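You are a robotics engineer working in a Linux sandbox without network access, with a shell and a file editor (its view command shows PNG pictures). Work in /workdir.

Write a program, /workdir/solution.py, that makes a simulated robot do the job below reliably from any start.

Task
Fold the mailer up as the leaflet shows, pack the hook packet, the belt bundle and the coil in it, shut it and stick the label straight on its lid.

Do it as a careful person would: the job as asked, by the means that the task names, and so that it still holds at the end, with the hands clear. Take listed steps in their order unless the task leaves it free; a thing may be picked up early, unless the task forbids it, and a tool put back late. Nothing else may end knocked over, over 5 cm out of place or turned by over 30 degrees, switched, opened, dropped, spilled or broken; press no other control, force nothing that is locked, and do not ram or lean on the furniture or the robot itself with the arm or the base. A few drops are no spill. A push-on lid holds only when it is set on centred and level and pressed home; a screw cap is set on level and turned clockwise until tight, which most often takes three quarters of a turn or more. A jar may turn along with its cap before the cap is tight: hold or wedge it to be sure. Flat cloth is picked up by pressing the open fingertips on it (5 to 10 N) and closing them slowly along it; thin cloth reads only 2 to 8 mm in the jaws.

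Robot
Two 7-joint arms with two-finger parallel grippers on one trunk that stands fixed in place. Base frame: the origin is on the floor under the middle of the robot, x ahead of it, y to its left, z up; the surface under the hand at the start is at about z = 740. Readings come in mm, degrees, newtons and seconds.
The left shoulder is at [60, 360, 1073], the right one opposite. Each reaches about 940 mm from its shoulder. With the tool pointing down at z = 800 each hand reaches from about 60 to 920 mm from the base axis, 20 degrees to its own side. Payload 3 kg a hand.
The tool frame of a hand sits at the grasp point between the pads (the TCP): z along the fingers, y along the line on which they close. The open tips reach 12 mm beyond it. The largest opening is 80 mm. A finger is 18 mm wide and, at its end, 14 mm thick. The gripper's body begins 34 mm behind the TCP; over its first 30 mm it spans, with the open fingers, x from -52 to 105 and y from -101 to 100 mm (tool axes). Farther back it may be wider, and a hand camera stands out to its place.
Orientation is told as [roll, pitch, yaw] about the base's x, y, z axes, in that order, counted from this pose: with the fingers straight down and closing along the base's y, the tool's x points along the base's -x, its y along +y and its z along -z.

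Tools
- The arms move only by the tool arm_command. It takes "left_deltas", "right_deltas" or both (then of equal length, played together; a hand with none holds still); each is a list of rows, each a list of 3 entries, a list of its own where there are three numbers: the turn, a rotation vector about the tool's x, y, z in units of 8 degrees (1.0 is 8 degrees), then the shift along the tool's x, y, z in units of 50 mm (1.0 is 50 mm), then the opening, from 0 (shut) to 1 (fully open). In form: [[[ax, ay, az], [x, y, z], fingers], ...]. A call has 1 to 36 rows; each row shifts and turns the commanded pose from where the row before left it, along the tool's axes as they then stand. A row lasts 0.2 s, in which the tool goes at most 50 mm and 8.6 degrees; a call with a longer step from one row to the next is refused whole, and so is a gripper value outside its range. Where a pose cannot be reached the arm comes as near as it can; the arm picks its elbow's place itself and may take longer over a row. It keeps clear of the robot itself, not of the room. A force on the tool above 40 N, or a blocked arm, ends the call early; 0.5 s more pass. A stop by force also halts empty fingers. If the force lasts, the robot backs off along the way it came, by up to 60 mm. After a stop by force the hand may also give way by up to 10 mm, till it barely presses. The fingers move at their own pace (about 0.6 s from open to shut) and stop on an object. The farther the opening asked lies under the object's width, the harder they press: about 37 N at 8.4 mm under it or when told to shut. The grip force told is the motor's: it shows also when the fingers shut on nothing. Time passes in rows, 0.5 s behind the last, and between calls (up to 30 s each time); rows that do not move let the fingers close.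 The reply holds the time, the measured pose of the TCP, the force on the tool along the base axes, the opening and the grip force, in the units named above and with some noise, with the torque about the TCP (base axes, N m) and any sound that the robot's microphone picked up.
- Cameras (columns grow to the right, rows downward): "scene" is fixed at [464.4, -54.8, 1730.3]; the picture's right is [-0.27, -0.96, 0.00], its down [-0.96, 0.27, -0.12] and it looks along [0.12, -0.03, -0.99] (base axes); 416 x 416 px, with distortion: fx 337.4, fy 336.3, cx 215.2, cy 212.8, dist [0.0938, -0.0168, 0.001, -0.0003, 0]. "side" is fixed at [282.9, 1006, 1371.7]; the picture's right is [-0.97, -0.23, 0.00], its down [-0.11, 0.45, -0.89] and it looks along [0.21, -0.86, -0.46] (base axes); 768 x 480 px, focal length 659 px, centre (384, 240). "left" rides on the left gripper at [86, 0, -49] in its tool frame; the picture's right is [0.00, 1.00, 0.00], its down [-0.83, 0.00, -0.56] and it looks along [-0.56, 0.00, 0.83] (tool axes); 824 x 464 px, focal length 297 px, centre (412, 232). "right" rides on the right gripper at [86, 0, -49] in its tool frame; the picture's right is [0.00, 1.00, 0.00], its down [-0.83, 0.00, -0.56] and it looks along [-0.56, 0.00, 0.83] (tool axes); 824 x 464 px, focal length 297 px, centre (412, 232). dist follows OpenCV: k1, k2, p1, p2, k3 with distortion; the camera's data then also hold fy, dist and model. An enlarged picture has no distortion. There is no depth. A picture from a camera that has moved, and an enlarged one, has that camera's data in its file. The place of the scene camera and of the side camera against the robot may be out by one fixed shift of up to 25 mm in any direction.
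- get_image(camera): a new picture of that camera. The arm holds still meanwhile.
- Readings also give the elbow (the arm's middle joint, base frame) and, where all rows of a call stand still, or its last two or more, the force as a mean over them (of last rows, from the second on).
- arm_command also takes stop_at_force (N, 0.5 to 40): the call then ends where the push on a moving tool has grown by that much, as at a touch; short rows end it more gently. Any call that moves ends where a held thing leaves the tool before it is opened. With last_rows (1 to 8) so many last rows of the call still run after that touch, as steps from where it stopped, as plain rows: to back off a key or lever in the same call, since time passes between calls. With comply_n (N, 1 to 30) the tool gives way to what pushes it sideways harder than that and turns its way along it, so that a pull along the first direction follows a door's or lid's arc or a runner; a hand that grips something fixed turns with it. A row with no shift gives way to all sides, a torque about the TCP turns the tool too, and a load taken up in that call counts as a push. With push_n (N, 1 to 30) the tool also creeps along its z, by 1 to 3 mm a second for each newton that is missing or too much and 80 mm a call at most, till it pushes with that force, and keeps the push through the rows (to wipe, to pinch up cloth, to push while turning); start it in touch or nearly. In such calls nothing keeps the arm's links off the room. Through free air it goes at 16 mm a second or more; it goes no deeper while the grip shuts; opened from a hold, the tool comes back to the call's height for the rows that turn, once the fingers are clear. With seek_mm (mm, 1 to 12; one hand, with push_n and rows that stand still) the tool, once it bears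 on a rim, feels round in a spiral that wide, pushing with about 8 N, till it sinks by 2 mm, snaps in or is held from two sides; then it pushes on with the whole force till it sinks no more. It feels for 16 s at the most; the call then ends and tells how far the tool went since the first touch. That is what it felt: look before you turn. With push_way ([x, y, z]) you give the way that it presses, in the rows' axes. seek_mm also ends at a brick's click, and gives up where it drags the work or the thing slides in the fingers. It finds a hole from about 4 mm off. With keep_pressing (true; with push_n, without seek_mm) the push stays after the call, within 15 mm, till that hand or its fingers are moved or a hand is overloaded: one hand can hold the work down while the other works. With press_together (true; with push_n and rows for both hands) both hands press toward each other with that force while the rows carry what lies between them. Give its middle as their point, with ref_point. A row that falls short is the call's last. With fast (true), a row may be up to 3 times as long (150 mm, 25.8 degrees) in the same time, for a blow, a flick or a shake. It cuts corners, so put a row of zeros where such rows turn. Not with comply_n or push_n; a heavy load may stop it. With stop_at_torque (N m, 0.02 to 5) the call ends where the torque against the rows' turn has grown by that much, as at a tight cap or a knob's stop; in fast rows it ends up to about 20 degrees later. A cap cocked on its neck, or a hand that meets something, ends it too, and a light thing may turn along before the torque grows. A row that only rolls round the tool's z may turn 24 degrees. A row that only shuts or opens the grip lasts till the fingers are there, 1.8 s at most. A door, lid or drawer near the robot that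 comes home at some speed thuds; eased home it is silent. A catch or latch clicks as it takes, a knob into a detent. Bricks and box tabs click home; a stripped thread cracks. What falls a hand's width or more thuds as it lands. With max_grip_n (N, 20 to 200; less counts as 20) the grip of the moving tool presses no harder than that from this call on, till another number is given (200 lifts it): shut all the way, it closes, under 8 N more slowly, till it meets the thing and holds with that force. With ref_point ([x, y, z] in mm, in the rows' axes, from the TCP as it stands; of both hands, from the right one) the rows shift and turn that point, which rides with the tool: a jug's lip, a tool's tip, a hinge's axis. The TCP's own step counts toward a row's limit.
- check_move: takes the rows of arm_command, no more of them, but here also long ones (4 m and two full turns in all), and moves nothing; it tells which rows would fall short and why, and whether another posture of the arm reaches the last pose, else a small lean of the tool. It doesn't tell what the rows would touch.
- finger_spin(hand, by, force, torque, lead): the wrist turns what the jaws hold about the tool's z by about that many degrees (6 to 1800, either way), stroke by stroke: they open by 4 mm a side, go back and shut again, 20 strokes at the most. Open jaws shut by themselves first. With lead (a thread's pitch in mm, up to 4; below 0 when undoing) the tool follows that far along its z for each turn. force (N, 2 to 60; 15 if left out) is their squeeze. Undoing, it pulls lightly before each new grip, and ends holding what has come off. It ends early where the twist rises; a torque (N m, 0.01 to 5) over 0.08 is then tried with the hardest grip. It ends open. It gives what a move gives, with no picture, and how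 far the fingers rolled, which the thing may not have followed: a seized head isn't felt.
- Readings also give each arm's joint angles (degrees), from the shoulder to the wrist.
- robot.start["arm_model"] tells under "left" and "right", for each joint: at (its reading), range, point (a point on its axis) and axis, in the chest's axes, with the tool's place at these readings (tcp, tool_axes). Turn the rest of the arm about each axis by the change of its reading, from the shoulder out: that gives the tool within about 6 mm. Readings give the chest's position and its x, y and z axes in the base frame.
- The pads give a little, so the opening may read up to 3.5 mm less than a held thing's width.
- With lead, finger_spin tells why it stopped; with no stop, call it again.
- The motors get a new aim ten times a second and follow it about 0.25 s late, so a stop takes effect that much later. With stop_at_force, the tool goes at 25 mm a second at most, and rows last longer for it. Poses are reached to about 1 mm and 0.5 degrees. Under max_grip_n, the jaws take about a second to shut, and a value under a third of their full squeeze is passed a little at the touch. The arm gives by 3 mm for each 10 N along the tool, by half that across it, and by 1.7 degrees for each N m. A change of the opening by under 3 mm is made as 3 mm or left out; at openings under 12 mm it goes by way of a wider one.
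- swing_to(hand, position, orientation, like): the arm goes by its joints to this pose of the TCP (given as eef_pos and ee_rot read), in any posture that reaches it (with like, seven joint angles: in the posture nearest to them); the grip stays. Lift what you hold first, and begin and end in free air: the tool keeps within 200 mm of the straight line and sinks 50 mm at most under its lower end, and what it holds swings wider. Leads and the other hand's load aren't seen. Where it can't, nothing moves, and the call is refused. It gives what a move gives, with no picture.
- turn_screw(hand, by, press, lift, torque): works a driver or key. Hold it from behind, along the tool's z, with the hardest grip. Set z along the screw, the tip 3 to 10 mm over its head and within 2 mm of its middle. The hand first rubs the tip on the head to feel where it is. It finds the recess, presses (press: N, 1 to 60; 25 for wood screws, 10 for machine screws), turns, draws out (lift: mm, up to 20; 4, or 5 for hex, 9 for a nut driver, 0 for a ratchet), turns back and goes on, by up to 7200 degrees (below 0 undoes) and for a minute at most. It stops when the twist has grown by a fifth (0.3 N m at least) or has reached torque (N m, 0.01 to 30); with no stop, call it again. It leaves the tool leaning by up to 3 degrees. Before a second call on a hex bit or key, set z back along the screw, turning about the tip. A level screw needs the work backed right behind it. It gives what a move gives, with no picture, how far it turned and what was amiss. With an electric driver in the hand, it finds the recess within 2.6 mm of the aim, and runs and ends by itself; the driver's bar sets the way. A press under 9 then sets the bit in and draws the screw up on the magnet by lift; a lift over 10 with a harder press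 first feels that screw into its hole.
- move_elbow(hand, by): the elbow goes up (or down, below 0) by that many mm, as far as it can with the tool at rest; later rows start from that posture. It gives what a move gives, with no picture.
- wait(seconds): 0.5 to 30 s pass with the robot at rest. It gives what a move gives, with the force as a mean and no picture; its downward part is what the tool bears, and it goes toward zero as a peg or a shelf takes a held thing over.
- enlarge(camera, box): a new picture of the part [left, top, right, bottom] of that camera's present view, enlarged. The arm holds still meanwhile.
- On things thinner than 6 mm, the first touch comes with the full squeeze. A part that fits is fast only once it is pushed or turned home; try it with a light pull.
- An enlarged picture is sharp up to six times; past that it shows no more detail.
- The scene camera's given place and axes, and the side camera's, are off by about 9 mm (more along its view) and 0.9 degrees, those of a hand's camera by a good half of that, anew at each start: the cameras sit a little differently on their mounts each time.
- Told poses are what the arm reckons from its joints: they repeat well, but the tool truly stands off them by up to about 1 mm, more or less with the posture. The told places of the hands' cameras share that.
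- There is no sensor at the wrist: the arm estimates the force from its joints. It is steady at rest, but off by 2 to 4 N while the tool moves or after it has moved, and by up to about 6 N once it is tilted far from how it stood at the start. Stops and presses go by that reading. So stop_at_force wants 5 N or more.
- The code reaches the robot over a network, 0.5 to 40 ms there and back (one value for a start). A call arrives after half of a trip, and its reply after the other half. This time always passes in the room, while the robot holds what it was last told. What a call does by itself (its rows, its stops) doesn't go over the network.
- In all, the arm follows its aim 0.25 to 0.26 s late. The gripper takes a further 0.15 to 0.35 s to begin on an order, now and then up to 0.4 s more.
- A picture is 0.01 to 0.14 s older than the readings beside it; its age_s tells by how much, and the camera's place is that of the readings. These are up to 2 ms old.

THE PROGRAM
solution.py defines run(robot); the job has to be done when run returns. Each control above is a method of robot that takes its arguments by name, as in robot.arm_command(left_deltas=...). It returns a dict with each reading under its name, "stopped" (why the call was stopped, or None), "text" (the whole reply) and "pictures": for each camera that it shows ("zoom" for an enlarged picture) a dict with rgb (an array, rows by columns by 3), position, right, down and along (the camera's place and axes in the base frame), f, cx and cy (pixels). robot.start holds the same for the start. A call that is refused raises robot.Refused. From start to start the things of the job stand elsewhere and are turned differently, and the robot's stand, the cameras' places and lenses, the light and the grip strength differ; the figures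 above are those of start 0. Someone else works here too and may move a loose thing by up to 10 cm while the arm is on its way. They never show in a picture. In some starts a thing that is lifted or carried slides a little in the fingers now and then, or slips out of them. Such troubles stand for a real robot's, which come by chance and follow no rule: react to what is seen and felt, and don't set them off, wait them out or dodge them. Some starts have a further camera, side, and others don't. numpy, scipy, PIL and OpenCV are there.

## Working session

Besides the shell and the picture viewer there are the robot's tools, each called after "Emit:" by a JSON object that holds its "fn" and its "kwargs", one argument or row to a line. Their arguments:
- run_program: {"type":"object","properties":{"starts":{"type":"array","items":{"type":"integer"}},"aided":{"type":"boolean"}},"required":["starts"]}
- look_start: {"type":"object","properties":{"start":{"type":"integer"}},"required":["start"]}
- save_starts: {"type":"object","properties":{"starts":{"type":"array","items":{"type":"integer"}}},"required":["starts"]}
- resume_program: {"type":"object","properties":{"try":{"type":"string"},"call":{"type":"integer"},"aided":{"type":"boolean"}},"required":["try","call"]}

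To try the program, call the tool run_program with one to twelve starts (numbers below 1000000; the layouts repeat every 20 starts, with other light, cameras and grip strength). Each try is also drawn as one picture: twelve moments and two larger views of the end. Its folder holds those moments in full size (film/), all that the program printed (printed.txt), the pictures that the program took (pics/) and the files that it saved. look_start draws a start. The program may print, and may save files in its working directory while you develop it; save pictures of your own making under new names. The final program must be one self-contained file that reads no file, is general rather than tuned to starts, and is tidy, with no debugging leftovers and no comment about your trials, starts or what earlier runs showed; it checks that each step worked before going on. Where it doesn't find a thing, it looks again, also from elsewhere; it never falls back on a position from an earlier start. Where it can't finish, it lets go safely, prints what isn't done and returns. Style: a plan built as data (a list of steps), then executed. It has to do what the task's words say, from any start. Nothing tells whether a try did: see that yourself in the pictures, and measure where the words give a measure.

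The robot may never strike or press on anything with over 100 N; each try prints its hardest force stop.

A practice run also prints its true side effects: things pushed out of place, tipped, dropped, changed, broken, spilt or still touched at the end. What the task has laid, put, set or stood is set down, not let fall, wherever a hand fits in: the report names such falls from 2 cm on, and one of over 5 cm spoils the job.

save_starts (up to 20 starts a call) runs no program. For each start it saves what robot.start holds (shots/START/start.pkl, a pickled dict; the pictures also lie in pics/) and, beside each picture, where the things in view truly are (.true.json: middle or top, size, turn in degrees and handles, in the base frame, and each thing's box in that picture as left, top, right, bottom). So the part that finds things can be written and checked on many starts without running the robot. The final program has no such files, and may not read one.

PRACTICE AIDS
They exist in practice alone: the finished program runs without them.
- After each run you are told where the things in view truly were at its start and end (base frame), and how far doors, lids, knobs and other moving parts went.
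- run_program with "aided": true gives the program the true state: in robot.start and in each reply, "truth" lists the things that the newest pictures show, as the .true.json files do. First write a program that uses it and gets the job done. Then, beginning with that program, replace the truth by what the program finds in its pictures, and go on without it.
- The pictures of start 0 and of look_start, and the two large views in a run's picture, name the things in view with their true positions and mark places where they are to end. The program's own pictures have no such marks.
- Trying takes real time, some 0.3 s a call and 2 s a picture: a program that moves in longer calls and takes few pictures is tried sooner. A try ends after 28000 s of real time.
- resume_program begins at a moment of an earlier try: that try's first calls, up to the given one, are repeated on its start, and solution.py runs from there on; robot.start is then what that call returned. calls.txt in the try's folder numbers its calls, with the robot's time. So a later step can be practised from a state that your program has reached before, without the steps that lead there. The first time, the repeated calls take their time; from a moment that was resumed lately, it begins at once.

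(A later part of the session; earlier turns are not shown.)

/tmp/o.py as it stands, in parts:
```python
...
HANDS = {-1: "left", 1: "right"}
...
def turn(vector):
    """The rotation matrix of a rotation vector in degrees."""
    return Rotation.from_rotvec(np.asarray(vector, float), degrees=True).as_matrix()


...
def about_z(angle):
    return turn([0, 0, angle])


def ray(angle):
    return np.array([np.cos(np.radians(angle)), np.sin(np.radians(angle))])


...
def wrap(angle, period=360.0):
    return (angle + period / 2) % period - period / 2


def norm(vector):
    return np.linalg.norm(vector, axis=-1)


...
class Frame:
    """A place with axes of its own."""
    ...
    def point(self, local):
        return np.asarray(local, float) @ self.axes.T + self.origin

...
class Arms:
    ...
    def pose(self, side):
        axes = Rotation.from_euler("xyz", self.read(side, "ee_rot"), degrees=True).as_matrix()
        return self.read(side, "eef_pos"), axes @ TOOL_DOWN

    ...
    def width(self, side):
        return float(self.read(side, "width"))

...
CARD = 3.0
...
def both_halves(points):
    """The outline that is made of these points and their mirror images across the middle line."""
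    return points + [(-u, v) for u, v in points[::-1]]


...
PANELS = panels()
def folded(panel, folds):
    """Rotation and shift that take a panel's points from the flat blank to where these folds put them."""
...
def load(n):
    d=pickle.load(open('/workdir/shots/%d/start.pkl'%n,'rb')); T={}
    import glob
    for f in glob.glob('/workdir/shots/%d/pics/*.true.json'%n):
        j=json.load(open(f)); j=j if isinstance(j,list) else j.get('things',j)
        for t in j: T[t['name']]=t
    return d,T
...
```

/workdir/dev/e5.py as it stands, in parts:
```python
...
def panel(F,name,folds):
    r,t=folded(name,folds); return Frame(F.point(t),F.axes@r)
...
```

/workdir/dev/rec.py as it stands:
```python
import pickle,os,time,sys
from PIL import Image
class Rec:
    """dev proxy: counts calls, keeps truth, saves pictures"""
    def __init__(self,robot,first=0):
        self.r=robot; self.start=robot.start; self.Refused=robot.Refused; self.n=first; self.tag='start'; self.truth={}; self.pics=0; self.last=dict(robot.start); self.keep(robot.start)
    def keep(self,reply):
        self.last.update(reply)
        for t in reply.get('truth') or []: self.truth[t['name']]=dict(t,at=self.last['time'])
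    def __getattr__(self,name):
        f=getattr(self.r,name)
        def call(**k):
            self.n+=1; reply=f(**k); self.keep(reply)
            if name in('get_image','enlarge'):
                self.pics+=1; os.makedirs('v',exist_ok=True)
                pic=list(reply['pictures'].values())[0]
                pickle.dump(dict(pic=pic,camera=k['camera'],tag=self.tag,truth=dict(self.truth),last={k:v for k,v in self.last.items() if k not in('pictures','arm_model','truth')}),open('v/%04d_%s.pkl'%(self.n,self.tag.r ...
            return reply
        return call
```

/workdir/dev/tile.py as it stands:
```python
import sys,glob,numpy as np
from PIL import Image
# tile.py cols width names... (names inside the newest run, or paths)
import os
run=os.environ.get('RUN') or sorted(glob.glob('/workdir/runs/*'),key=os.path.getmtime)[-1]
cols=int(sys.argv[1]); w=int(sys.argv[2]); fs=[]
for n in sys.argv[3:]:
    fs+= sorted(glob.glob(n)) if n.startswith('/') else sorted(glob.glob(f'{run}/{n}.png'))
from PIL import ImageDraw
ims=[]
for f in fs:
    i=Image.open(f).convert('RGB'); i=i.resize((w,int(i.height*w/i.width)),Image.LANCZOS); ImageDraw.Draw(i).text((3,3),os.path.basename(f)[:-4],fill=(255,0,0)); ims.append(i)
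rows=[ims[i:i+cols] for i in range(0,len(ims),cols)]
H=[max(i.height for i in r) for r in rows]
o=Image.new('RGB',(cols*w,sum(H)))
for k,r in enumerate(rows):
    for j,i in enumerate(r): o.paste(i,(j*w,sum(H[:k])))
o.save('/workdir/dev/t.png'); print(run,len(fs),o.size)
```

Emit:
{"fn": "run_program", "kwargs": {
  "starts": [13,2,8],
  "aided": true
}}

```text
start 13: the program ran to its end; ended at 17 s after 13 calls; force stops 0; side effects: none; picture: runs/072_start13/film.png
truly, at the start (base frame, mm): mailer middle [554.0, 147.0, 741.0], turned -156.0 degrees; hook packet middle [368.0, 350.0, 748.0], turned -36.0 degrees; mailer inside top [556.0, 143.0, 743.0], turned -156.0 degrees; belt bundle middle [297.0, 188.0, 748.0], turned 166.0 degrees; coil middle [526.0, 367.0, 748.0], turned -145.0 degrees; label middle [577.0, -378.0, 815.0], turned -102.0 degrees; mailer right lid wing middle [517.0, -61.0, 741.0], turned to 0.0 degrees (shut 90.0, open 0.0); mailer tuck flap middle [658.0, -90.0, 741.0], turned to -0.0 degrees (shut 90.0, open 0.0); mailer lid middle [625.0, -14.0, 741.0], turned to -0.0 degrees (shut 90.0, open 0.0); mailer right back ear middle [476.0, 17.0, 741.0], turned to 0.0 degrees (shut 90.0, open 0.0); mailer back wall middle [590.0, 65.0, 741.0], turned to -0.0 degrees (shut 90.0, open 0.0); mailer left front ear middle [633.0, 276.0, 741.0], turned to -0.0 degrees (shut 90.0, open 0.0); mailer front wall middle [519.0, 227.0, 741.0], turned to 0.0 degrees (shut 90.0, open 0.0); mailer right outer wall middle [428.0, 91.0, 741.0], turned to -0.0 degrees (shut 90.0, open 0.0); mailer right wall top middle [393.0, 76.0, 741.0], turned to 0.0 degrees (shut 90.0, open 0.0); label feeder middle [614.0, -386.0, 777.0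], turned -102.0 degrees
truly, at the end (base frame, mm): mailer middle [554.0, 147.0, 741.0], turned -156.0 degrees; hook packet middle [368.0, 350.0, 748.0], turned -36.0 degrees; mailer inside top [556.0, 143.0, 743.0], turned -156.0 degrees; belt bundle middle [297.0, 188.0, 748.0], turned 166.0 degrees; coil middle [526.0, 367.0, 748.0], turned -145.0 degrees; label middle [577.0, -378.0, 815.0], turned -102.0 degrees; mailer right inner wall middle [359.0, 61.0, 741.0], turned to 0.0 degrees (shut 90.0, open 0.0); mailer right wall top middle [393.0, 76.0, 741.0], turned to 0.0 degrees (shut 90.0, open 0.0); mailer right outer wall middle [428.0, 91.0, 741.0], turned to -0.0 degrees (shut 90.0, open 0.0); mailer right back ear middle [476.0, 17.0, 741.0], turned to 0.0 degrees (shut 90.0, open 0.0); mailer front wall middle [519.0, 227.0, 741.0], turned to 0.0 degrees (shut 90.0, open 0.0); mailer right lid wing middle [517.0, -61.0, 741.0], turned to 0.0 degrees (shut 90.0, open 0.0); mailer right front ear middle [406.0, 177.0, 741.0], turned to -0.0 degrees (shut 90.0, open 0.0); mailer left front ear middle [633.0, 276.0, 741.0], turned to -0.0 degrees (shut 90.0, open 0.0); mailer back wall middle [590.0, 65.0, 741.0], turned to -0.0 degrees (shut 90.0, open 0.0); mailer lid middle [625.0, -14.0, 741.0], turned to -0.0 degrees (shut 90.0, open 0.0)
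truly, parts that move: mailer right lid wing turns from 90 (shut) to 0 (open) degrees: 0 at the start, 0 to 0 on the way, 0 at the end; mailer tuck flap turns from 90 (shut) to 0 (open) degrees: -0 at the start, -0 to -0 on the way, -0 at the end; mailer lid turns from 90 (shut) to 0 (open) degrees: -0 at the start, -0 to -0 on the way, -0 at the end; mailer right back ear turns from 90 (shut) to 0 (open) degrees: 0 at the start, 0 to 0 on the way, 0 at the end; mailer back wall turns from 90 (shut) to 0 (open) degrees: -0 at the start, -0 to -0 on the way, -0 at the end; mailer left front ear turns from 90 (shut) to 0 (open) degrees: -0 at the start, -0 to -0 on the way, -0 at the end; mailer front wall turns from 90 (shut) to 0 (open) degrees: 0 at the start, 0 to 0 on the way, 0 at the end; mailer right outer wall turns from 90 (shut) to 0 (open) degrees: -0 at the start, -0 to -0 on the way, -0 at the end
[[9, -8, 12, 128, -10, 64, -64], [20, -8, 1, 128, -12, 65, -63]]
[[19, -13, 3, 140, -4, 44, -156], [29, -13, -7, 140, -7, 45, -154]]
[[6, -5, 13, 124, 4, 69, 17], [15, -4, 4, 124, 3, 69, 18]]
200 every row is in reach
180 right hand would fall short: row 8 (row 8: the arm would meet the robot's body; short by 11.0 mm and 0.0 degrees; no clear posture reaches the last pose from here)
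150 right hand would fall short: row 5, 6, 7, 8 (row 5: the arm would meet the robot's body; short by 5.0 mm and 0.0 degrees; no clear posture reaches the last pose from here)
real 179.55674171447754 39.2003812789917 17.2 2

start 2: the program ran to its end; ended at 18 s after 13 calls; force stops 0; side effects: none; picture: runs/072_start2/film.png
truly, at the start (base frame, mm): mailer middle [483.0, 18.0, 741.0], turned -113.0 degrees; hook packet middle [561.0, 451.0, 748.0], turned 102.0 degrees; mailer inside top [487.0, 16.0, 743.0], turned -113.0 degrees; belt bundle middle [370.0, 338.0, 748.0], turned -117.0 degrees; coil middle [482.0, 321.0, 748.0], turned 93.0 degrees; label middle [527.0, -330.0, 815.0], turned -123.0 degrees; mailer right outer wall middle [429.0, -109.0, 741.0], turned to -0.0 degrees (shut 90.0, open 0.0); mailer right back ear middle [514.0, -130.0, 741.0], turned to 0.0 degrees (shut 90.0, open 0.0); mailer left front ear middle [452.0, 166.0, 741.0], turned to -0.0 degrees (shut 90.0, open 0.0); mailer right wall top middle [414.0, -144.0, 741.0], turned to 0.0 degrees (shut 90.0, open 0.0); mailer back wall middle [565.0, -17.0, 741.0], turned to -0.0 degrees (shut 90.0, open 0.0); mailer right front ear middle [354.0, -62.0, 741.0], turned to -0.0 degrees (shut 90.0, open 0.0); mailer left inner wall middle [567.0, 214.0, 741.0], turned to 0.0 degrees (shut 90.0, open 0.0); mailer right inner wall middle [399.0, -178.0, 741.0], turned to 0.0 degrees (shut 90.0, open 0.0); mailer left wall top middle [552.0, 180.0, 741.0], turned to 0.0 degrees (shut 90.0, open 0.0); mailer right lid wing middle [598.0, -159.0, 741.0], turned to 0.0 degrees (shut 90.0, open 0.0)
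truly, at the end (base frame, mm): mailer middle [483.0, 18.0, 741.0], turned -113.0 degrees; hook packet middle [561.0, 451.0, 748.0], turned 102.0 degrees; mailer inside top [487.0, 16.0, 743.0], turned -113.0 degrees; belt bundle middle [370.0, 338.0, 748.0], turned -117.0 degrees; coil middle [482.0, 321.0, 748.0], turned 93.0 degrees; label middle [527.0, -330.0, 815.0], turned -123.0 degrees; mailer right front ear middle [354.0, -62.0, 741.0], turned to -0.0 degrees (shut 90.0, open 0.0); mailer right wall top middle [414.0, -144.0, 741.0], turned to 0.0 degrees (shut 90.0, open 0.0); mailer right outer wall middle [429.0, -109.0, 741.0], turned to -0.0 degrees (shut 90.0, open 0.0); mailer front wall middle [402.0, 53.0, 741.0], turned to 0.0 degrees (shut 90.0, open 0.0); mailer right inner wall middle [399.0, -178.0, 741.0], turned to 0.0 degrees (shut 90.0, open 0.0); mailer right back ear middle [514.0, -130.0, 741.0], turned to 0.0 degrees (shut 90.0, open 0.0); mailer left front ear middle [452.0, 166.0, 741.0], turned to -0.0 degrees (shut 90.0, open 0.0); mailer left inner wall middle [567.0, 214.0, 741.0], turned to 0.0 degrees (shut 90.0, open 0.0); mailer left wall top middle [552.0, 180.0, 741.0], turned to 0.0 degrees (shut 90.0, open 0.0); mailer back wall middle [565.0, -17.0, 741.0], turned to -0.0 degrees (shut 90.0, open 0.0)
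truly, parts that move: mailer right outer wall turns from 90 (shut) to 0 (open) degrees: -0 at the start, -0 to -0 on the way, -0 at the end; mailer right back ear turns from 90 (shut) to 0 (open) degrees: 0 at the start, 0 to 0 on the way, 0 at the end; mailer left front ear turns from 90 (shut) to 0 (open) degrees: -0 at the start, -0 to -0 on the way, -0 at the end; mailer right wall top turns from 90 (shut) to 0 (open) degrees: 0 at the start, 0 to 0 on the way, 0 at the end; mailer back wall turns from 90 (shut) to 0 (open) degrees: -0 at the start, -0 to -0 on the way, -0 at the end; mailer right front ear turns from 90 (shut) to 0 (open) degrees: -0 at the start, -0 to -0 on the way, -0 at the end; mailer left inner wall turns from 90 (shut) to 0 (open) degrees: 0 at the start, 0 to 0 on the way, 0 at the end; mailer right inner wall turns from 90 (shut) to 0 (open) degrees: 0 at the start, 0 to 0 on the way, 0 at the end
[[17, -8, 4, 128, -12, 64, -63], [26, -8, -4, 128, -13, 65, -62]]
[[26, -13, -4, 140, -6, 45, -155], [34, -13, -12, 140, -8, 45, -153]]
[[13, -4, 6, 124, 4, 69, 18], [20, -4, -1, 124, 3, 69, 18]]
200 every row is in reach
180 right hand would fall short: row 8 (row 8: the arm would meet the robot's body; short by 10.0 mm and 0.0 degrees; no clear posture reaches the last pose from here; it does with the tool turned by [0.0, 15.0, 0.0] degrees about the base axes)
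150 right hand would fall short: row 5, 6, 7, 8 (row 5: the arm would meet the robot's body; short by 4.0 mm and 0.0 degrees; no clear posture reaches the last pose from here)
real 179.00074934959412 38.51147150993347 17.4 2

start 8: the program ran to its end; ended at 17 s after 13 calls; force stops 0; side effects: none; picture: runs/072_start8/film.png
truly, at the start (base frame, mm): mailer middle [526.0, -182.0, 741.0], turned 89.0 degrees; hook packet middle [310.0, 327.0, 748.0], turned -56.0 degrees; mailer inside top [522.0, -182.0, 743.0], turned 89.0 degrees; belt bundle middle [483.0, 300.0, 748.0], turned 152.0 degrees; coil middle [404.0, 148.0, 748.0], turned 119.0 degrees; label middle [393.0, -500.0, 815.0], turned -114.0 degrees; mailer left front ear middle [610.0, -308.0, 741.0], turned to -0.0 degrees (shut 90.0, open 0.0); mailer left wall top middle [522.0, -358.0, 741.0], turned to 0.0 degrees (shut 90.0, open 0.0); mailer left outer wall middle [523.0, -320.0, 741.0], turned to -0.0 degrees (shut 90.0, open 0.0); mailer left inner wall middle [521.0, -395.0, 741.0], turned to 0.0 degrees (shut 90.0, open 0.0); mailer front wall middle [614.0, -184.0, 741.0], turned to 0.0 degrees (shut 90.0, open 0.0); mailer left back ear middle [436.0, -304.0, 741.0], turned to 0.0 degrees (shut 90.0, open 0.0); label feeder middle [427.0, -516.0, 777.0], turned -114.0 degrees; mailer right inner wall middle [531.0, 31.0, 741.0], turned to 0.0 degrees (shut 90.0, open 0.0); mailer right wall top middle [530.0, -7.0, 741.0], turned to 0.0 degrees (shut 90.0, open 0.0); mailer back wall middle [437.0, -180.0, 741.0], turned to -0.0 degrees (shut 90.0, open 0.0)
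truly, at the end (base frame, mm): mailer middle [526.0, -182.0, 741.0], turned 89.0 degrees; hook packet middle [310.0, 327.0, 748.0], turned -56.0 degrees; mailer inside top [522.0, -182.0, 743.0], turned 89.0 degrees; belt bundle middle [483.0, 300.0, 748.0], turned 152.0 degrees; coil middle [404.0, 148.0, 748.0], turned 119.0 degrees; label middle [393.0, -500.0, 815.0], turned -114.0 degrees; mailer right lid wing middle [353.0, -61.0, 741.0], turned to 0.0 degrees (shut 90.0, open 0.0); mailer tuck flap middle [267.0, -177.0, 741.0], turned to -0.0 degrees (shut 90.0, open 0.0); mailer lid middle [351.0, -179.0, 741.0], turned to -0.0 degrees (shut 90.0, open 0.0); mailer right back ear middle [442.0, -57.0, 741.0], turned to 0.0 degrees (shut 90.0, open 0.0); mailer back wall middle [437.0, -180.0, 741.0], turned to -0.0 degrees (shut 90.0, open 0.0); mailer left lid wing middle [348.0, -296.0, 741.0], turned to 0.0 degrees (shut 90.0, open 0.0); mailer right outer wall middle [529.0, -44.0, 741.0], turned to -0.0 degrees (shut 90.0, open 0.0); mailer right wall top middle [530.0, -7.0, 741.0], turned to 0.0 degrees (shut 90.0, open 0.0); mailer right inner wall middle [531.0, 31.0, 741.0], turned to 0.0 degrees (shut 90.0, open 0.0); mailer left back ear middle [436.0, -304.0, 741.0], turned to 0.0 degrees (shut 90.0, open 0.0)
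truly, parts that move: mailer left front ear turns from 90 (shut) to 0 (open) degrees: -0 at the start, -0 to -0 on the way, -0 at the end; mailer left wall top turns from 90 (shut) to 0 (open) degrees: 0 at the start, 0 to 0 on the way, 0 at the end; mailer left outer wall turns from 90 (shut) to 0 (open) degrees: -0 at the start, -0 to -0 on the way, -0 at the end; mailer left inner wall turns from 90 (shut) to 0 (open) degrees: 0 at the start, 0 to 0 on the way, 0 at the end; mailer front wall turns from 90 (shut) to 0 (open) degrees: 0 at the start, 0 to 0 on the way, 0 at the end; mailer left back ear turns from 90 (shut) to 0 (open) degrees: 0 at the start, 0 to 0 on the way, 0 at the end; mailer right inner wall turns from 90 (shut) to 0 (open) degrees: 0 at the start, 0 to 0 on the way, 0 at the end; mailer right wall top turns from 90 (shut) to 0 (open) degrees: 0 at the start, 0 to 0 on the way, 0 at the end
[[20, -8, 2, 128, -12, 65, -63], [14, -8, 7, 128, -11, 64, -64]]
[[28, -13, -6, 140, -7, 45, -154], [23, -13, -1, 140, -5, 44, -155]]
[[15, -4, 4, 123, 3, 70, 18], [10, -4, 9, 124, 4, 69, 17]]
200 every row is in reach
180 right hand would fall short: row 8 (row 8: the arm would meet the robot's body; short by 10.0 mm and 0.0 degrees; no clear posture reaches the last pose from here; it does with the tool turned by [0.0, 15.0, 0.0] degrees about the base axes)
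150 right hand would fall short: row 5, 6, 7, 8 (row 5: the arm would meet the robot's body; short by 5.0 mm and 0.0 degrees; no clear posture reaches the last pose from here)
real 178.703871011734 37.61435890197754 17.3 2
```

```bash
cd /workdir; ls runs/072_start13/v runs/072_start13/pics
```

```text
runs/072_start13/pics:
000_left.json
000_left.png
000_right.json
000_right.png
000_scene.json
000_scene.png
000_side.json
000_side.png
002_left.json
002_left.png
003_right.json
003_right.png
006_left.json
006_left.png
007_right.json
007_right.png
010_left.json
010_left.png
011_right.json
011_right.png

runs/072_start13/v:
0002_start.pkl
0003_start.pkl
0005_start.pkl
0006_start.pkl
0008_start.pkl
0009_start.pkl
```

```bash
cd /workdir
P=runs/072_start13/pics; Q=runs/072_start2/pics; python3 dev/tile.py 3 560 $PWD/$P/002_left.png $PWD/$P/006_left.png $PWD/$P/010_left.png $PWD/$P/003_right.png $PWD/$P/007_right.png $PWD/$P/011_right.png $PWD/$Q/003_right.png $PWD/runs/072_start8/pics/006_left.png $PWD/runs/072_start8/pics/011_right.png
```

```text
/workdir/runs/072_start2 9 (1680, 945)
```

View /workdir/dev/t.png

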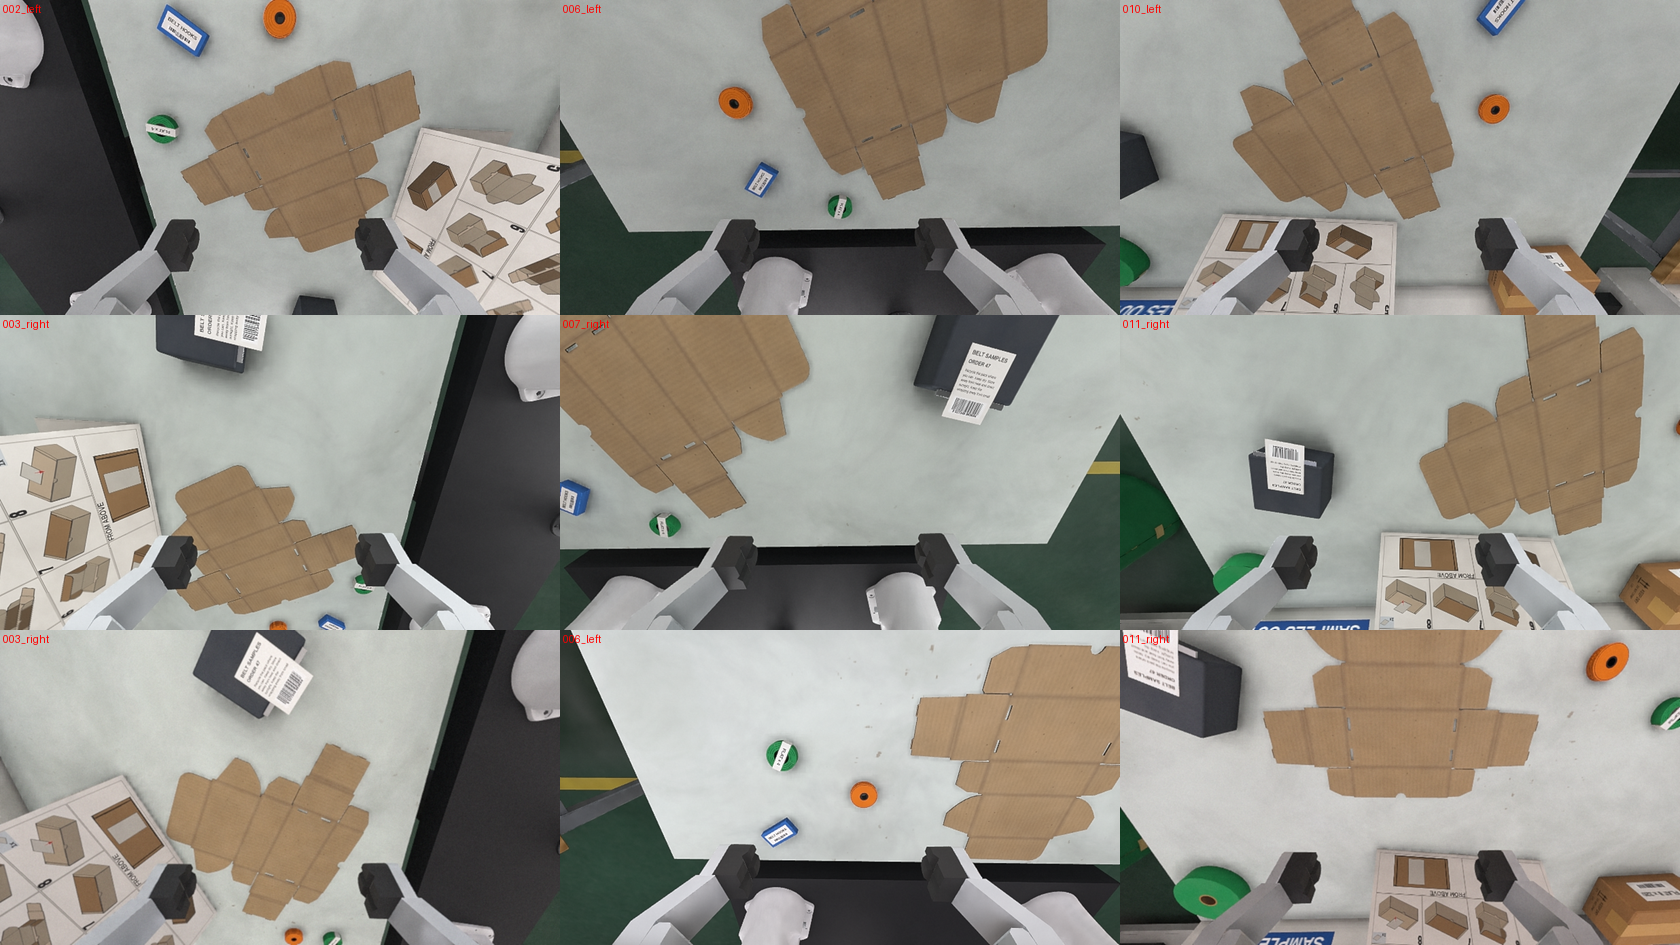

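```bash
cd /workdir && cat src/a_motion.py src/b_model.py dev/ik.py - > /tmp/o.py <<'E'
import glob
def proj(c,P):
    P=np.asarray(P,float)-c['position']; z=P@c['along']; return np.stack([c['cx']+c['f']*(P@c['right'])/z,c['cy']+c['f']*(P@c['down'])/z],-1),z
rows=[]
for n in range(20):
    d,T=load(n)
    for cam in('left','right'):
        c=d['pictures'][cam]; im=c['rgb'].astype(float); lum=im.sum(-1); sat=(im.max(-1)-im.min(-1))/(im.max(-1)+1)
        m=(lum>np.percentile(lum,55))&(sat<.3); tab=np.median(im[m],0); o='%d %s tab %s'%(n,cam[0],tab.astype(int).tolist())
        for name,off in(('mailer',(0,20,2)),('hook packet',(32,0,8)),('belt bundle',(0,19,8)),('coil',(18,0,8)),('label feeder',(45,0,38))):
            if name not in T: continue
            t=T[name]; q,z=proj(c,np.array(t['centre'])+about_z(t['yaw'])@off)
            if z>0 and 5<q[0]<819 and 5<q[1]<300: x,y=q.astype(int); o+=' %s %s'%(name[:4],(np.median(im[y-1:y+2,x-1:x+2].reshape(-1,3),0)/tab*100).astype(int).tolist())
        if n%2==0 or cam=='left': print(o)
for r in('072_start13','072_start8'):
  for f in sorted(glob.glob('runs/%s/v/*.pkl'%r)):
    d=pickle.load(open(f,'rb')); im=d['pic']['rgb'].astype(float); lum=im.sum(-1); sat=(im.max(-1)-im.min(-1))/(im.max(-1)+1); print(d['camera'],np.median(im[(lum>np.percentile(lum,55))&(sat<.3)],0),end=' ')
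print({k:T[k]['size'] for k in T if not k.startswith('mailer ')})
E
python3 /tmp/o.py
```

```text
0 l tab [208, 214, 214] mail [77, 63, 49] hook [13, 32, 60] belt [25, 64, 40] coil [105, 55, 21]
0 r tab [217, 221, 215] mail [81, 66, 53] hook [114, 111, 112] coil [107, 56, 18]
1 l tab [192, 197, 185] belt [20, 64, 37] coil [108, 53, 15]
2 l tab [216, 218, 211] mail [77, 62, 48] hook [91, 91, 92] belt [23, 68, 41] coil [92, 58, 42]
2 r tab [199, 201, 194] mail [86, 70, 55]
3 l tab [212, 218, 215] mail [77, 63, 49] belt [25, 65, 40] coil [108, 56, 21]
4 l tab [170, 179, 173] coil [106, 51, 15]
4 r tab [187, 200, 194] labe [34, 35, 40]
5 l tab [212, 221, 210] mail [79, 65, 50] belt [27, 64, 40]
6 l tab [204, 204, 199] mail [82, 67, 52] hook [113, 110, 113] belt [25, 64, 39]
6 r tab [210, 209, 204] mail [83, 68, 52] hook [87, 88, 91] labe [34, 35, 39]
7 l tab [152, 159, 152] mail [79, 64, 50] hook [28, 48, 84] belt [20, 59, 35] coil [108, 53, 15]
8 l tab [211, 214, 212] mail [80, 65, 50] belt [26, 65, 41] coil [101, 51, 18]
8 r tab [191, 189, 186] mail [84, 68, 52]
9 l tab [211, 207, 184] mail [80, 65, 49] hook [31, 50, 83] belt [23, 58, 35] coil [103, 54, 20]
10 l tab [175, 172, 170] mail [80, 65, 51] hook [97, 101, 117]
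10 r tab [186, 178, 174] mail [84, 68, 53] labe [33, 34, 37]
11 l tab [231, 252, 254] mail [82, 67, 53] hook [35, 53, 84] belt [25, 65, 41] coil [108, 57, 23] labe [110, 101, 100]
12 l tab [225, 225, 214] mail [80, 64, 50] hook [112, 113, 117] belt [16, 40, 23] coil [109, 58, 25]
12 r tab [185, 185, 180] mail [82, 65, 50] hook [15, 30, 56] coil [111, 55, 17]
13 l tab [187, 189, 186] mail [79, 64, 50] hook [29, 52, 87] coil [111, 56, 20]
14 l tab [212, 212, 202] mail [81, 66, 50] hook [25, 45, 76] belt [26, 68, 42] coil [104, 55, 19]
14 r tab [198, 196, 187] mail [80, 65, 50] hook [17, 30, 51]
15 l tab [217, 227, 224] mail [84, 69, 53] hook [27, 51, 87]
16 l tab [253, 250, 247] mail [82, 68, 53] hook [100, 102, 103] belt [20, 32, 26] coil [100, 56, 21]
16 r tab [220, 232, 231] mail [80, 65, 51] hook [31, 53, 86]
17 l tab [163, 175, 180] mail [79, 64, 50] hook [60, 68, 94] belt [26, 63, 41] coil [107, 53, 17]
18 l tab [190, 201, 189] mail [75, 60, 47] hook [93, 95, 96] belt [19, 48, 29] coil [110, 55, 16]
18 r tab [192, 202, 191] mail [75, 59, 47] coil [70, 32, 10] labe [35, 35, 39]
19 l tab [222, 238, 248] mail [83, 68, 54] hook [114, 107, 102] belt [0, 9, 6]
left [176. 178. 175.] right [186. 192. 186.] left [160. 162. 159.] right [179. 185. 179.] left [169. 172. 168.] right [180. 186. 180.] left [195. 196. 194.] right [183. 180. 177.] left [210. 214. 213.] right [215. 213. 209.] left [206. 209. 207.] right [200. 199. 196.] {'mailer': [206.0, 108.0, 3.0], 'hook packet': [70.0, 40.0, 16.0], 'belt bundle': [54.0, 54.0, 17.0], 'coil': [52.0, 52.0, 16.0], 'label': [60.0, 90.0, 0.0], 'label feeder': [120.0, 118.0, 75.0]}
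```

```bash
cd /workdir && cat >> src/b_model.py <<'E'


@dataclass
class Mailer:
    """Where the mailer lies and how far each crease is folded, in degrees."""
    frame: Frame
    folds: dict = field(default_factory=dict)

    def slabs(self):
        """The frame of each panel."""
        placed = [folded(panel, self.folds) for panel in PANELS]
        return [Frame(self.frame.point(shift), self.frame.axes @ rotation) for rotation, shift in placed]


def along_outline(outline, step):
    """Points spread along a closed outline, and its direction at each."""
    points, directions = [], []
    for start, end in zip(outline, np.roll(outline, -1, axis=0)):
        count = max(1, round(norm(end - start) / step))
        points += [start + (end - start) * (index + 0.5) / count for index in range(count)]
        directions += [(end - start) / norm(end - start)] * count
    return np.array(points), np.array(directions)


class Body:
    """Convex slabs of one thickness, with points along the rims of both faces of each."""

    def __init__(self, outlines, thickness, step):
        self.corners, rims, tangents, owners = [], [], [], []
        for index, outline in enumerate(outlines):
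            outline = np.array(outline, float)
            points, directions = along_outline(outline, step)
            self.corners.append(np.array([(u, v, z) for z in (0, thickness) for u, v in outline]))
            for z in {0, thickness}:
                rims.append(np.insert(points, 2, z, axis=1))
                tangents.append(np.insert(directions, 2, 0, axis=1))
                owners += [index] * len(points)
        self.rim, self.tangent, self.owner = np.vstack(rims), np.vstack(tangents), np.array(owners)

    def rim_points(self, slabs, ahead=0.0):
        axes, origins = np.array([slab.axes for slab in slabs]), np.array([slab.origin for slab in slabs])
        return np.einsum("nij,nj->ni", axes[self.owner], self.rim + ahead * self.tangent) + origins[self.owner]


def rectangle(half_u, half_v):
    return both_halves([(half_u, -half_v), (half_u, half_v)])


def circle(radius):
    return [radius * ray(angle) for angle in range(0, 360, 12)]


@dataclass(frozen=True)
class Item:
    """A thing to pack: its colour as shares of red, green and blue, its size, and its place across the mailer."""
    name: str
    colour: tuple
    length: float
    width: float
    place: float

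    @property
    def round(self):
        return self.length == self.width

    @property
    def body(self):
        outline = circle(self.width / 2) if self.round else rectangle(self.length / 2, self.width / 2)
        return Body([outline], ITEM_HEIGHT, 3.0)


ITEM_HEIGHT = 16.0
ITEMS = [Item("belt bundle", (0.19, 0.50, 0.31), 54.0, 54.0, 46.5),
         Item("coil", (0.59, 0.30, 0.11), 52.0, 52.0, -46.5),
         Item("hook packet", (0.18, 0.31, 0.51), 70.0, 40.0, 0.0)]
CARD_COLOUR = (0.41, 0.333, 0.257)
BLANK = Body([outline for *_, outline in PANELS.values()], CARD, 6.0)
LABEL = Body([rectangle(30, 45)], 0.0, 3.0)
LABEL_HEIGHT = 75.0  # of the label on its feeder
PEEL_BAR = -21.4     # the label's free end overhangs from here on, counted from its middle
FEEDER = np.array(both_halves([(60, -21), (60, 97)]), float)
E
cat > src/c_vision.py <<'E'


# ---------------------------------------------------------------- pictures

CELL = 2.5           # of the maps of the bench, in mm
GRID = np.stack(np.meshgrid(np.arange(150, 1050, CELL), np.arange(-750, 750, CELL), indexing="ij"), axis=-1)
SMALL = 3            # outlines are compared in pictures shrunk by this much


def box_points(*spans):
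    return np.stack(np.meshgrid(*[np.linspace(low, high, 4) for low, high in spans]), axis=-1).reshape(-1, 3)


def hand_parts(gap):
    """The fingers, body and camera of a hand as clouds of points in its tool frame."""
    finger = [box_points((-10, 10), (gap / 2 - 1, gap / 2 + 15), (-7, 13)),
              box_points((-11, 11), (gap / 2 + 2, gap / 2 + 27), (-36, -5))]
    return finger + [part * [1, -1, 1] for part in finger] + [
        box_points((-32, 32), (-103, 103), (-102, -34)),
        box_points((-55, 55), (-55, 55), (-300, -45)),
        box_points((60, 106), (-16, 16), (-130, -35))]


class View:
    """A picture from a hand's camera, balanced so that the bench is white."""

    def __init__(self, picture, side, cast, mount, robot_parts):
        self.side, self.focal, self.centre = side, picture["f"], np.array([picture["cx"], picture["cy"]]) - 0.5
        axes = np.column_stack([picture[name] for name in ("right", "down", "along")])
        self.told = Frame(np.array(picture["position"], float), Rotation.from_matrix(axes).as_matrix())
        self.remount(mount)
        rgb = np.asarray(picture["rgb"], np.float32) / cast
        if "dist" in picture:
            lens = np.array([[self.focal, 0, self.centre[0]], [0, picture["fy"], self.centre[1]], [0, 0, 1]])
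            rgb = cv2.undistort(rgb, lens, np.array(picture["dist"]), None, np.where(np.diag([0, 1, 0]), self.focal, lens))
        smooth = cv2.GaussianBlur(rgb, (0, 0), 1.0)
        self.chroma = smooth / (smooth.sum(axis=-1, keepdims=True) + 1e-3) - 1 / 3
        white = np.percentile(smooth.mean(axis=-1)[norm(self.chroma) < 0.04], 80)
        self.rgb = (rgb / white).astype(np.float32)
        self.level = (smooth.mean(axis=-1) / white).astype(np.float32)
        self.clear = 1 - self.covered(robot_parts, 1)

    def remount(self, mount):
        """Corrects the camera's place by a shift and a rotation vector in its own axes."""
        self.frame = Frame(self.told.point(mount[:3]), self.told.axes @ turn(mount[3:]))

    def project(self, points):
        local = self.frame.local(points)
        return self.centre + self.focal * local[..., :2] / np.maximum(local[..., 2:], 1.0)

    def hull(self, points):
        """The outline in the picture of what lies ahead of the camera of a convex cloud."""
        points = points[self.frame.local(points)[:, 2] > 15]
        return cv2.convexHull(self.project(points).astype(np.float32))[:, 0] if len(points) > 2 else np.empty((0, 2))

    def covered(self, clouds, shrink):
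        mask = np.zeros(np.array(self.level.shape) // shrink, np.uint8)
        for hull in filter(len, map(self.hull, clouds)):
            cv2.fillConvexPoly(mask, np.round(((hull + 0.5) / shrink - 0.5) * 16).astype(np.int32), 1, shift=4)
        return mask

    def shows(self, colour):
        """Which pixels have this colour."""
        hue = np.array(colour) - 1 / 3
        share = self.chroma @ hue / (hue @ hue)
        astray = norm(self.chroma - share[..., None] * hue) / norm(hue)
        return (share > 0.55) & (share < 2.0) & (astray < 0.4 * share) & (self.level > 0.12)

    def shows_bench(self):
        return (norm(self.chroma) < 0.04) & (self.level > 0.55)

    def tint(self, colour):
        """How much of this colour each pixel holds; what is grey holds none."""
        hue = np.array(colour) - 1 / 3
        return (self.rgb @ (hue / (hue @ hue) / 2)).astype(np.float32)

    def sample(self, image, pixels):
        """The picture's values at these pixels; not a number outside it and where the robot is in the way."""
        image = np.where(self.clear, image, np.nan).astype(np.float32)
        return cv2.remap(image, pixels.astype(np.float32), None, cv2.INTER_LINEAR, borderValue=np.nan)

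    def from_above(self, image, z):
        """The picture as a map of the level z."""
        return self.sample(image, self.project(np.insert(GRID, 2, z, axis=-1)))


def merged(maps):
    """The mean of several maps where any of them has a value."""
    count = np.isfinite(maps).sum(axis=0)
    return np.where(count > 0, np.nansum(maps, axis=0) / np.maximum(count, 1), np.nan).astype(np.float32)


def best_match(evidence, weights, yaws):
    """Slides and turns a pattern of (outline, weight) over a map; gives x, y, yaw and the mean agreement."""
    half = int(max(norm(np.array(outline)).max() for outline, _ in weights) / CELL) + 1
    best = (-np.inf,)
    for yaw in yaws:
        pattern = np.zeros((2 * half + 1, 2 * half + 1), np.float32)
        for outline, weight in weights:
            cells = np.array(outline) @ about_z(yaw)[:2, :2].T / CELL + half
            cv2.fillPoly(pattern, [np.round(cells[:, ::-1]).astype(np.int32)], weight)
        score = cv2.filter2D(np.nan_to_num(evidence), -1, pattern, borderType=cv2.BORDER_CONSTANT) / abs(pattern).sum()
        cell = np.unravel_index(score.argmax(), score.shape)
        best = max(best, (score[cell], *GRID[cell], yaw))
    return (*best[1:], best[0])


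# ---------------------------------------------------------------- fitting outlines

def silhouette(view, body, slabs):
    """The rim points that lie on the body's outline in a view: their numbers, pixels and outward normals."""
    pixels = view.project(body.rim_points(slabs))
    ahead = view.project(body.rim_points(slabs, 1.0)) - pixels
    across = ahead[:, ::-1] * [1, -1] / np.maximum(norm(ahead), 1e-6)[:, None]
    normals = np.stack([across, -across])
    probes = pixels + np.multiply.outer([0.1, 2.0, 4.0], normals)
    free = np.ones(probes.shape[:-1], bool)
    for corners, slab in zip(body.corners, slabs):
        hull = view.hull(slab.point(corners))
        if len(hull) > 2:
            outward = (np.roll(hull, -1, axis=0) - hull)[:, ::-1] * [1, -1]
            free &= (probes @ outward.T > (hull * outward).sum(axis=1)).any(axis=-1)
    way, numbers = np.nonzero(free.all(axis=0))
    return numbers, pixels[numbers], normals[way, numbers]


def find_edges(view, signal, pixels, normals, reach):
    """How far along each normal the signal falls off; gives that, which points could be seen, and which had an edge."""
    steps = np.arange(-reach - 2, reach + 2.1, 0.5)
    profile = view.sample(signal, pixels[:, None] + steps[:, None] * normals[:, None])
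    seen = np.isfinite(profile).all(axis=1)
    profile = np.nan_to_num(profile)
    inside, outside, steps = profile[:, :-6], profile[:, 6:], steps[3:-3]
    fall, rows = inside - outside, np.arange(len(pixels))
    at = 1 + np.argmax((fall * (outside < 0.6 * inside) / (1 + 0.5 * (steps / reach) ** 2))[:, 1:-1], axis=1)
    before, peak, after = (fall[rows, at + k] for k in (-1, 0, 1))
    offset = steps[at] + 0.5 * np.clip((after - before) / np.maximum(4 * peak - 2 * before - 2 * after, 1e-6), -1, 1)
    return offset, seen, seen & (peak > 0.17) & (outside[rows, at] < 0.6 * inside[rows, at])


def fit_edges(views, signals, body, place, start, spread, reaches=(8, 4, 2.5)):
    """Adjusts values until the body's outline lies on the edges in the views.

    place(values) gives the body's slabs, and spread how far each value is likely to be from its start.
    Gives the values and the share of the visible outline that lies on an edge."""
    values = start = np.array(start, float)
    for reach in reaches:
        slabs, targets, visible = place(values), [], 0
        for view, signal in zip(views, signals):
            numbers, pixels, normals = silhouette(view, body, slabs)
            if len(numbers):
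                offset, seen, found = find_edges(view, signal, pixels, normals, reach)
                visible += seen.sum()
                targets.append((view, numbers[found], normals[found], ((pixels * normals).sum(axis=1) + offset)[found]))

        def misses(trial):
            points = body.rim_points(place(trial))
            return np.concatenate([(view.project(points[numbers]) * normals).sum(axis=1) - line
                                   for view, numbers, normals, line in targets] + [(trial - start) / spread])

        values = least_squares(misses, values, loss="soft_l1", f_scale=reach / 8, x_scale=spread, max_nfev=15).x
    return values, (abs(misses(values)[:-len(values)]) < 1.5).sum() / max(visible, 30)


def fit_areas(views, colour, body, place, start, spread):
    """Searches value by value for the outline that covers most of the colour and least else."""
    evidence = [cv2.resize(np.float32((2 * view.shows(colour) - 1) * view.clear), None, fx=1 / SMALL, fy=1 / SMALL,
                           interpolation=cv2.INTER_AREA) for view in views]

    def score(trial):
        clouds = [slab.point(corners) for corners, slab in zip(body.corners, place(trial))]
        masks = [view.covered(clouds, SMALL) for view in views]
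        return (sum((mask * shown[:len(mask), :mask.shape[1]]).sum() for mask, shown in zip(masks, evidence))
                - 8 * (((trial - start) / spread) ** 2).sum())

    values = start = np.array(start, float)
    for scale in (1.0, 0.5, 0.25, 0.12):
        for step in np.diag(np.array(spread) * scale):
            values = max((values + k * step for k in (0, -1, 1, -2, 2)), key=score)
    return values


# ---------------------------------------------------------------- finding things

class Eyes:
    """Takes pictures with the hands' cameras and finds things in them."""

    def __init__(self, arms, bench):
        self.arms, self.bench = arms, bench
        self.mount = {side: np.zeros(6) for side in HANDS}
        self.cast = {}

    def level(self, x, y, yaw, height=0.0):
        return Frame.level(x, y, self.bench + height, yaw)

    def view(self, side, box=None):
        picture = self.arms.picture(HANDS[side], box)
        if side not in self.cast:
            rgb = np.asarray(picture["rgb"], np.float32).reshape(-1, 3)
            pale = (rgb.sum(axis=1) > np.median(rgb.sum(axis=1))) & (rgb.min(axis=1) > 0.72 * rgb.max(axis=1))
            self.cast[side] = np.median(rgb[pale], axis=0)
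        parts = [Frame(*self.arms.pose(hand)).point(part) for hand in HANDS
                 for part in hand_parts(self.arms.width(hand))[:4 if hand == side else None]]
        return View(picture, side, self.cast[side], self.mount[side], parts)

    def blank(self, views):
        """The flat blank, wherever it lies."""
        card = merged([view.from_above(view.shows(CARD_COLOUR), self.bench + CARD) for view in views])
        outlines = [(outline, 1.0) for *_, outline in PANELS.values()]
        x, y, yaw, agreement = best_match(2 * card - 1, outlines, range(-180, 180, 4))
        return Mailer(self.level(x, y, yaw)) if agreement > 0.6 else None

    def calibrate(self, views, blank):
        """Learns how the cameras sit on their mounts from the flat blank, seen from several sides."""
        def place(values):
            self.mount = {-1: values[3:9], 1: values[9:]}
            for view in views:
                view.remount(self.mount[view.side])
            return Mailer(self.level(*values[:3])).slabs()

        start = [*blank.frame.origin[:2], blank.frame.yaw, *self.mount[-1], *self.mount[1]]
        values, share = fit_edges(views, [view.tint(CARD_COLOUR) for view in views], BLANK, place, start,
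                                  [20, 20, 5] + [3, 3, 3, 0.4, 0.4, 0.4] * 2, (16, 10, 6, 4, 2.5, 2.5))
        place(values)
        return Mailer(self.level(*values[:3])) if share > 0.7 else None

    def mailer(self, views, guess, doubts, shift=6.0):
        """The mailer near a guess, with the creases in doubts free by about so many degrees; and how well it fits."""
        def state(values):
            return Mailer(self.level(*values[:3]), {**guess.folds, **dict(zip(doubts, values[3:]))})

        def place(values):
            return state(values).slabs()

        start = [*guess.frame.origin[:2], guess.frame.yaw, *[guess.folds.get(crease, 0.0) for crease in doubts]]
        spread = [shift, shift, shift / 3, *doubts.values()]
        values = fit_areas(views, CARD_COLOUR, BLANK, place, start, spread)
        values, share = fit_edges(views, [view.tint(CARD_COLOUR) for view in views], BLANK, place, values, spread)
        return state(values), share

    def item(self, views, item, floor=0.0):
        """The frame under the middle of an item, its first axis along the item's length; None if it is not seen."""
        z, found = self.bench + floor + ITEM_HEIGHT / 2, []
        for view in views:
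            colour = view.from_above(view.shows(item.colour), z)
            ground = view.from_above(view.shows_bench() | view.shows(CARD_COLOUR), z)
            joined = cv2.morphologyEx(np.uint8(colour > 0.5), cv2.MORPH_CLOSE, np.ones((11, 11), np.uint8))
            for blob in cv2.findContours(joined, cv2.RETR_EXTERNAL, cv2.CHAIN_APPROX_NONE)[0]:
                (column, row), sides, angle = cv2.minAreaRect(blob)
                middle = GRID[0, 0] + CELL * np.array([row, column])
                ring = abs(norm(GRID - middle) - 0.5 * item.length - 25) < CELL
                misfit = norm(CELL * np.sort(sides) - [item.width, item.length])
                if misfit < 24 and np.nansum(ground[ring]) > 0.5 * ring.sum():
                    found.append((misfit, *middle, (90 if sides[0] > sides[1] else 0) - angle))
        if not found:
            return None
        values, share = fit_edges(views, [view.tint(item.colour) for view in views], item.body,
                                  lambda trial: [self.level(*trial, floor)], min(found)[1:], [8, 8, 15], (6, 4, 2.5))
        return self.level(*values, floor) if share > 0.3 else None

    def label(self, views, front):
        """The frame of the label on its feeder, the second axis pointing away from its free end."""
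        light = merged([view.from_above(view.level, self.bench + LABEL_HEIGHT) for view in views])
        evidence = np.where(GRID[..., 0] > front, np.clip((light - 0.6) / 0.25, -1, 1), 0).astype(np.float32)
        pattern = [(both_halves([(52, -12), (52, 85)]), -0.6), (rectangle(30, 45), 1.0)]
        *start, agreement = best_match(evidence, pattern, range(-180, 180, 5))
        values, share = fit_edges(views, [cv2.dilate(view.level, None) * 0 + view.level - 0.3 for view in views], LABEL,
                                  lambda trial: [self.level(*trial, LABEL_HEIGHT)], start, [8, 8, 6], (6, 4, 2.5))
        return self.level(*values, LABEL_HEIGHT) if agreement > 0.55 and share > 0.35 else None

    def front_edge(self, views):
        """The x of the bench's edge toward the robot."""
        bench = merged([view.from_above(view.shows_bench() | view.shows(CARD_COLOUR), self.bench) for view in views])
        profile = np.nan_to_num(merged(bench.T[abs(GRID[0, :, 1]) < 250]))
        gain = np.cumsum(profile - 0.5)
        return GRID[np.argmin(gain[:len(gain) // 2]), 0, 0] + CELL / 2

    def back_limit(self, views, blank):
        """The x at which the leaflet's foot begins, told by the brown of its drawings."""
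        brown = np.uint8(np.any([view.from_above(view.shows(CARD_COLOUR), self.bench) > 0.5 for view in views], axis=0))
        for corners, slab in zip(BLANK.corners, blank.slabs()):
            cells = (slab.point(corners)[:, :2] - GRID[0, 0]) / CELL
            hull = cv2.convexHull(np.round(cells[:, ::-1]).astype(np.int32))
            cv2.polylines(cv2.fillConvexPoly(brown, hull, 0), [hull], True, 0, 7)
        drawn = cv2.morphologyEx(brown, cv2.MORPH_OPEN, np.ones((5, 5), np.uint8)) > 0
        return np.min(GRID[drawn & (GRID[..., 0] > 600), 0], initial=GRID[-1, 0, 0]) - 30
E
sed -i 's/\[cv2.dilate(view.level, None) \* 0 + view.level - 0.3 for view in views\]/[view.level - 0.3 for view in views]/' src/c_vision.py
cat > dev/vis.py <<'E'
import pickle,glob,time
from PIL import Image
class FA(Arms):
    def __init__(s): s.last={}
    def picture(s,camera,box=None): return s.pic
def loadview(E,f):
    d=pickle.load(open(f,'rb')); E.arms.last=d['last']; E.arms.pic=d['pic']; v=E.view(-1 if d['camera']=='left' else 1); v.truth=d['truth']; v.raw=d['pic']['rgb']; return v
def draw(v,body,slabs,im=None,k=2):
    im=cv2.resize(v.raw,None,fx=k,fy=k,interpolation=cv2.INTER_CUBIC) if im is None else im
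    for p in silhouette(v,body,slabs)[1]: cv2.circle(im,tuple(np.round((p+.5)*k-.5).astype(int).tolist()),1,(255,0,255),-1)
    return im
def off(F,t,period=360): return np.round([*(F.origin[:2]-t['centre'][:2]),wrap(F.yaw-t['yaw'],period)],1).tolist() if F else None
E
cat src/a_motion.py src/b_model.py src/c_vision.py dev/vis.py - > /tmp/o.py <<'E'
for r in (13,2,8):
    t0=time.time(); E=Eyes(FA(),740.4); V=[loadview(E,f) for f in sorted(glob.glob('runs/072_start%d/v/*.pkl'%r))]; T=V[-1].truth
    b=E.blank(V); print(r,'coarse',off(b.frame,T['mailer']),time.time()-t0); b=E.calibrate(V,b); print('fine',off(b.frame,T['mailer']),{s:m.round(2).tolist() for s,m in E.mount.items()},time.time()-t0)
    for v in V: m,sh=E.mailer([v],b,{}); print('  ',np.round([*(m.frame.origin-b.frame.origin)[:2],m.frame.yaw-b.frame.yaw,sh],2),end='')
    print(); print([off(E.item(V,i),T[i.name],180 if not i.round else 1) for i in ITEMS],time.time()-t0)
    e=E.front_edge(V); print('edge',e,'back',E.back_limit(V,b),'label',off(E.label(V,e),T['label']),time.time()-t0)
E
python3 /tmp/o.py
```

```text
13 coarse [-4.0, 0.5, 0.0] 3.8375332355499268
fine [-1.6, 0.8, -0.1] {-1: [0.81, 0.91, -2.57, -0.52, 0.35, 0.07], 1: [1.07, 2.17, -1.94, 0.27, 0.43, 0.42]} 7.198384046554565
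   [ 0.02 -0.62  0.05  0.99]   [ 0.55  0.79 -0.16  1.  ]   [ 0.29 -0.1   0.15  0.95]   [ 1.08  0.62 -0.18  0.96]   [-0.46 -0.35  0.05  0.96]   [-0.22  0.18  0.02  0.96]
[[-2.3, -0.7, 0.1], [-2.9, 0.2, -0.4], [-2.6, 0.2, 0.2]] 16.080646276474
edge 221.25 back 770.0 label [-0.1, 1.3, -0.4] 19.059031009674072
2 coarse [-5.5, 2.0, 1.0] 3.9980833530426025
fine [-1.7, -0.3, -0.2] {-1: [6.35, -3.23, -0.63, -0.16, 0.18, -0.66], 1: [2.27, -2.09, -0.92, 0.66, -0.26, 0.27]} 7.6514976024627686
   [-0.27 -0.98  0.02  0.97]   [ 0.37  1.25 -0.03  0.97]   [ 0.04 -0.68  0.04  0.9 ]   [ 0.34  0.52 -0.08  0.93]   [-0.19 -0.58  0.04  0.98]   [-0.05  0.29  0.05  0.96]
[[-2.2, -0.7, 0.1], [-1.5, -0.4, 0.2], [-1.9, -0.4, 0.0]] 15.547634363174438
edge 218.75 back 722.5 label [-0.8, -1.2, -0.7] 18.41041326522827
8 coarse [1.5, -3.0, -1.0] 3.768150568008423
fine [-1.0, -0.8, -0.2] {-1: [1.03, 4.79, 2.65, 0.29, -0.88, -0.2], 1: [1.07, 0.27, -5.28, -0.39, 0.17, 0.47]} 7.4540064334869385
   [-0.31 -1.62 -0.04  1.  ]   [0.03 0.27 0.02 0.94]   [ 0.19 -0.99  0.03  0.96]   [0.04 0.14 0.02 0.97]   [-0.48 -0.69 -0.21  0.94]   [-0.19  0.34  0.01  0.91]
[[-1.2, -0.2, -0.5], [-1.1, -0.1, 0.1], [-1.5, -0.4, -0.9]] 16.06437349319458
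edge 221.25 back 785.0 label [-1.3, -2.1, -0.5] 18.89694333076477
```

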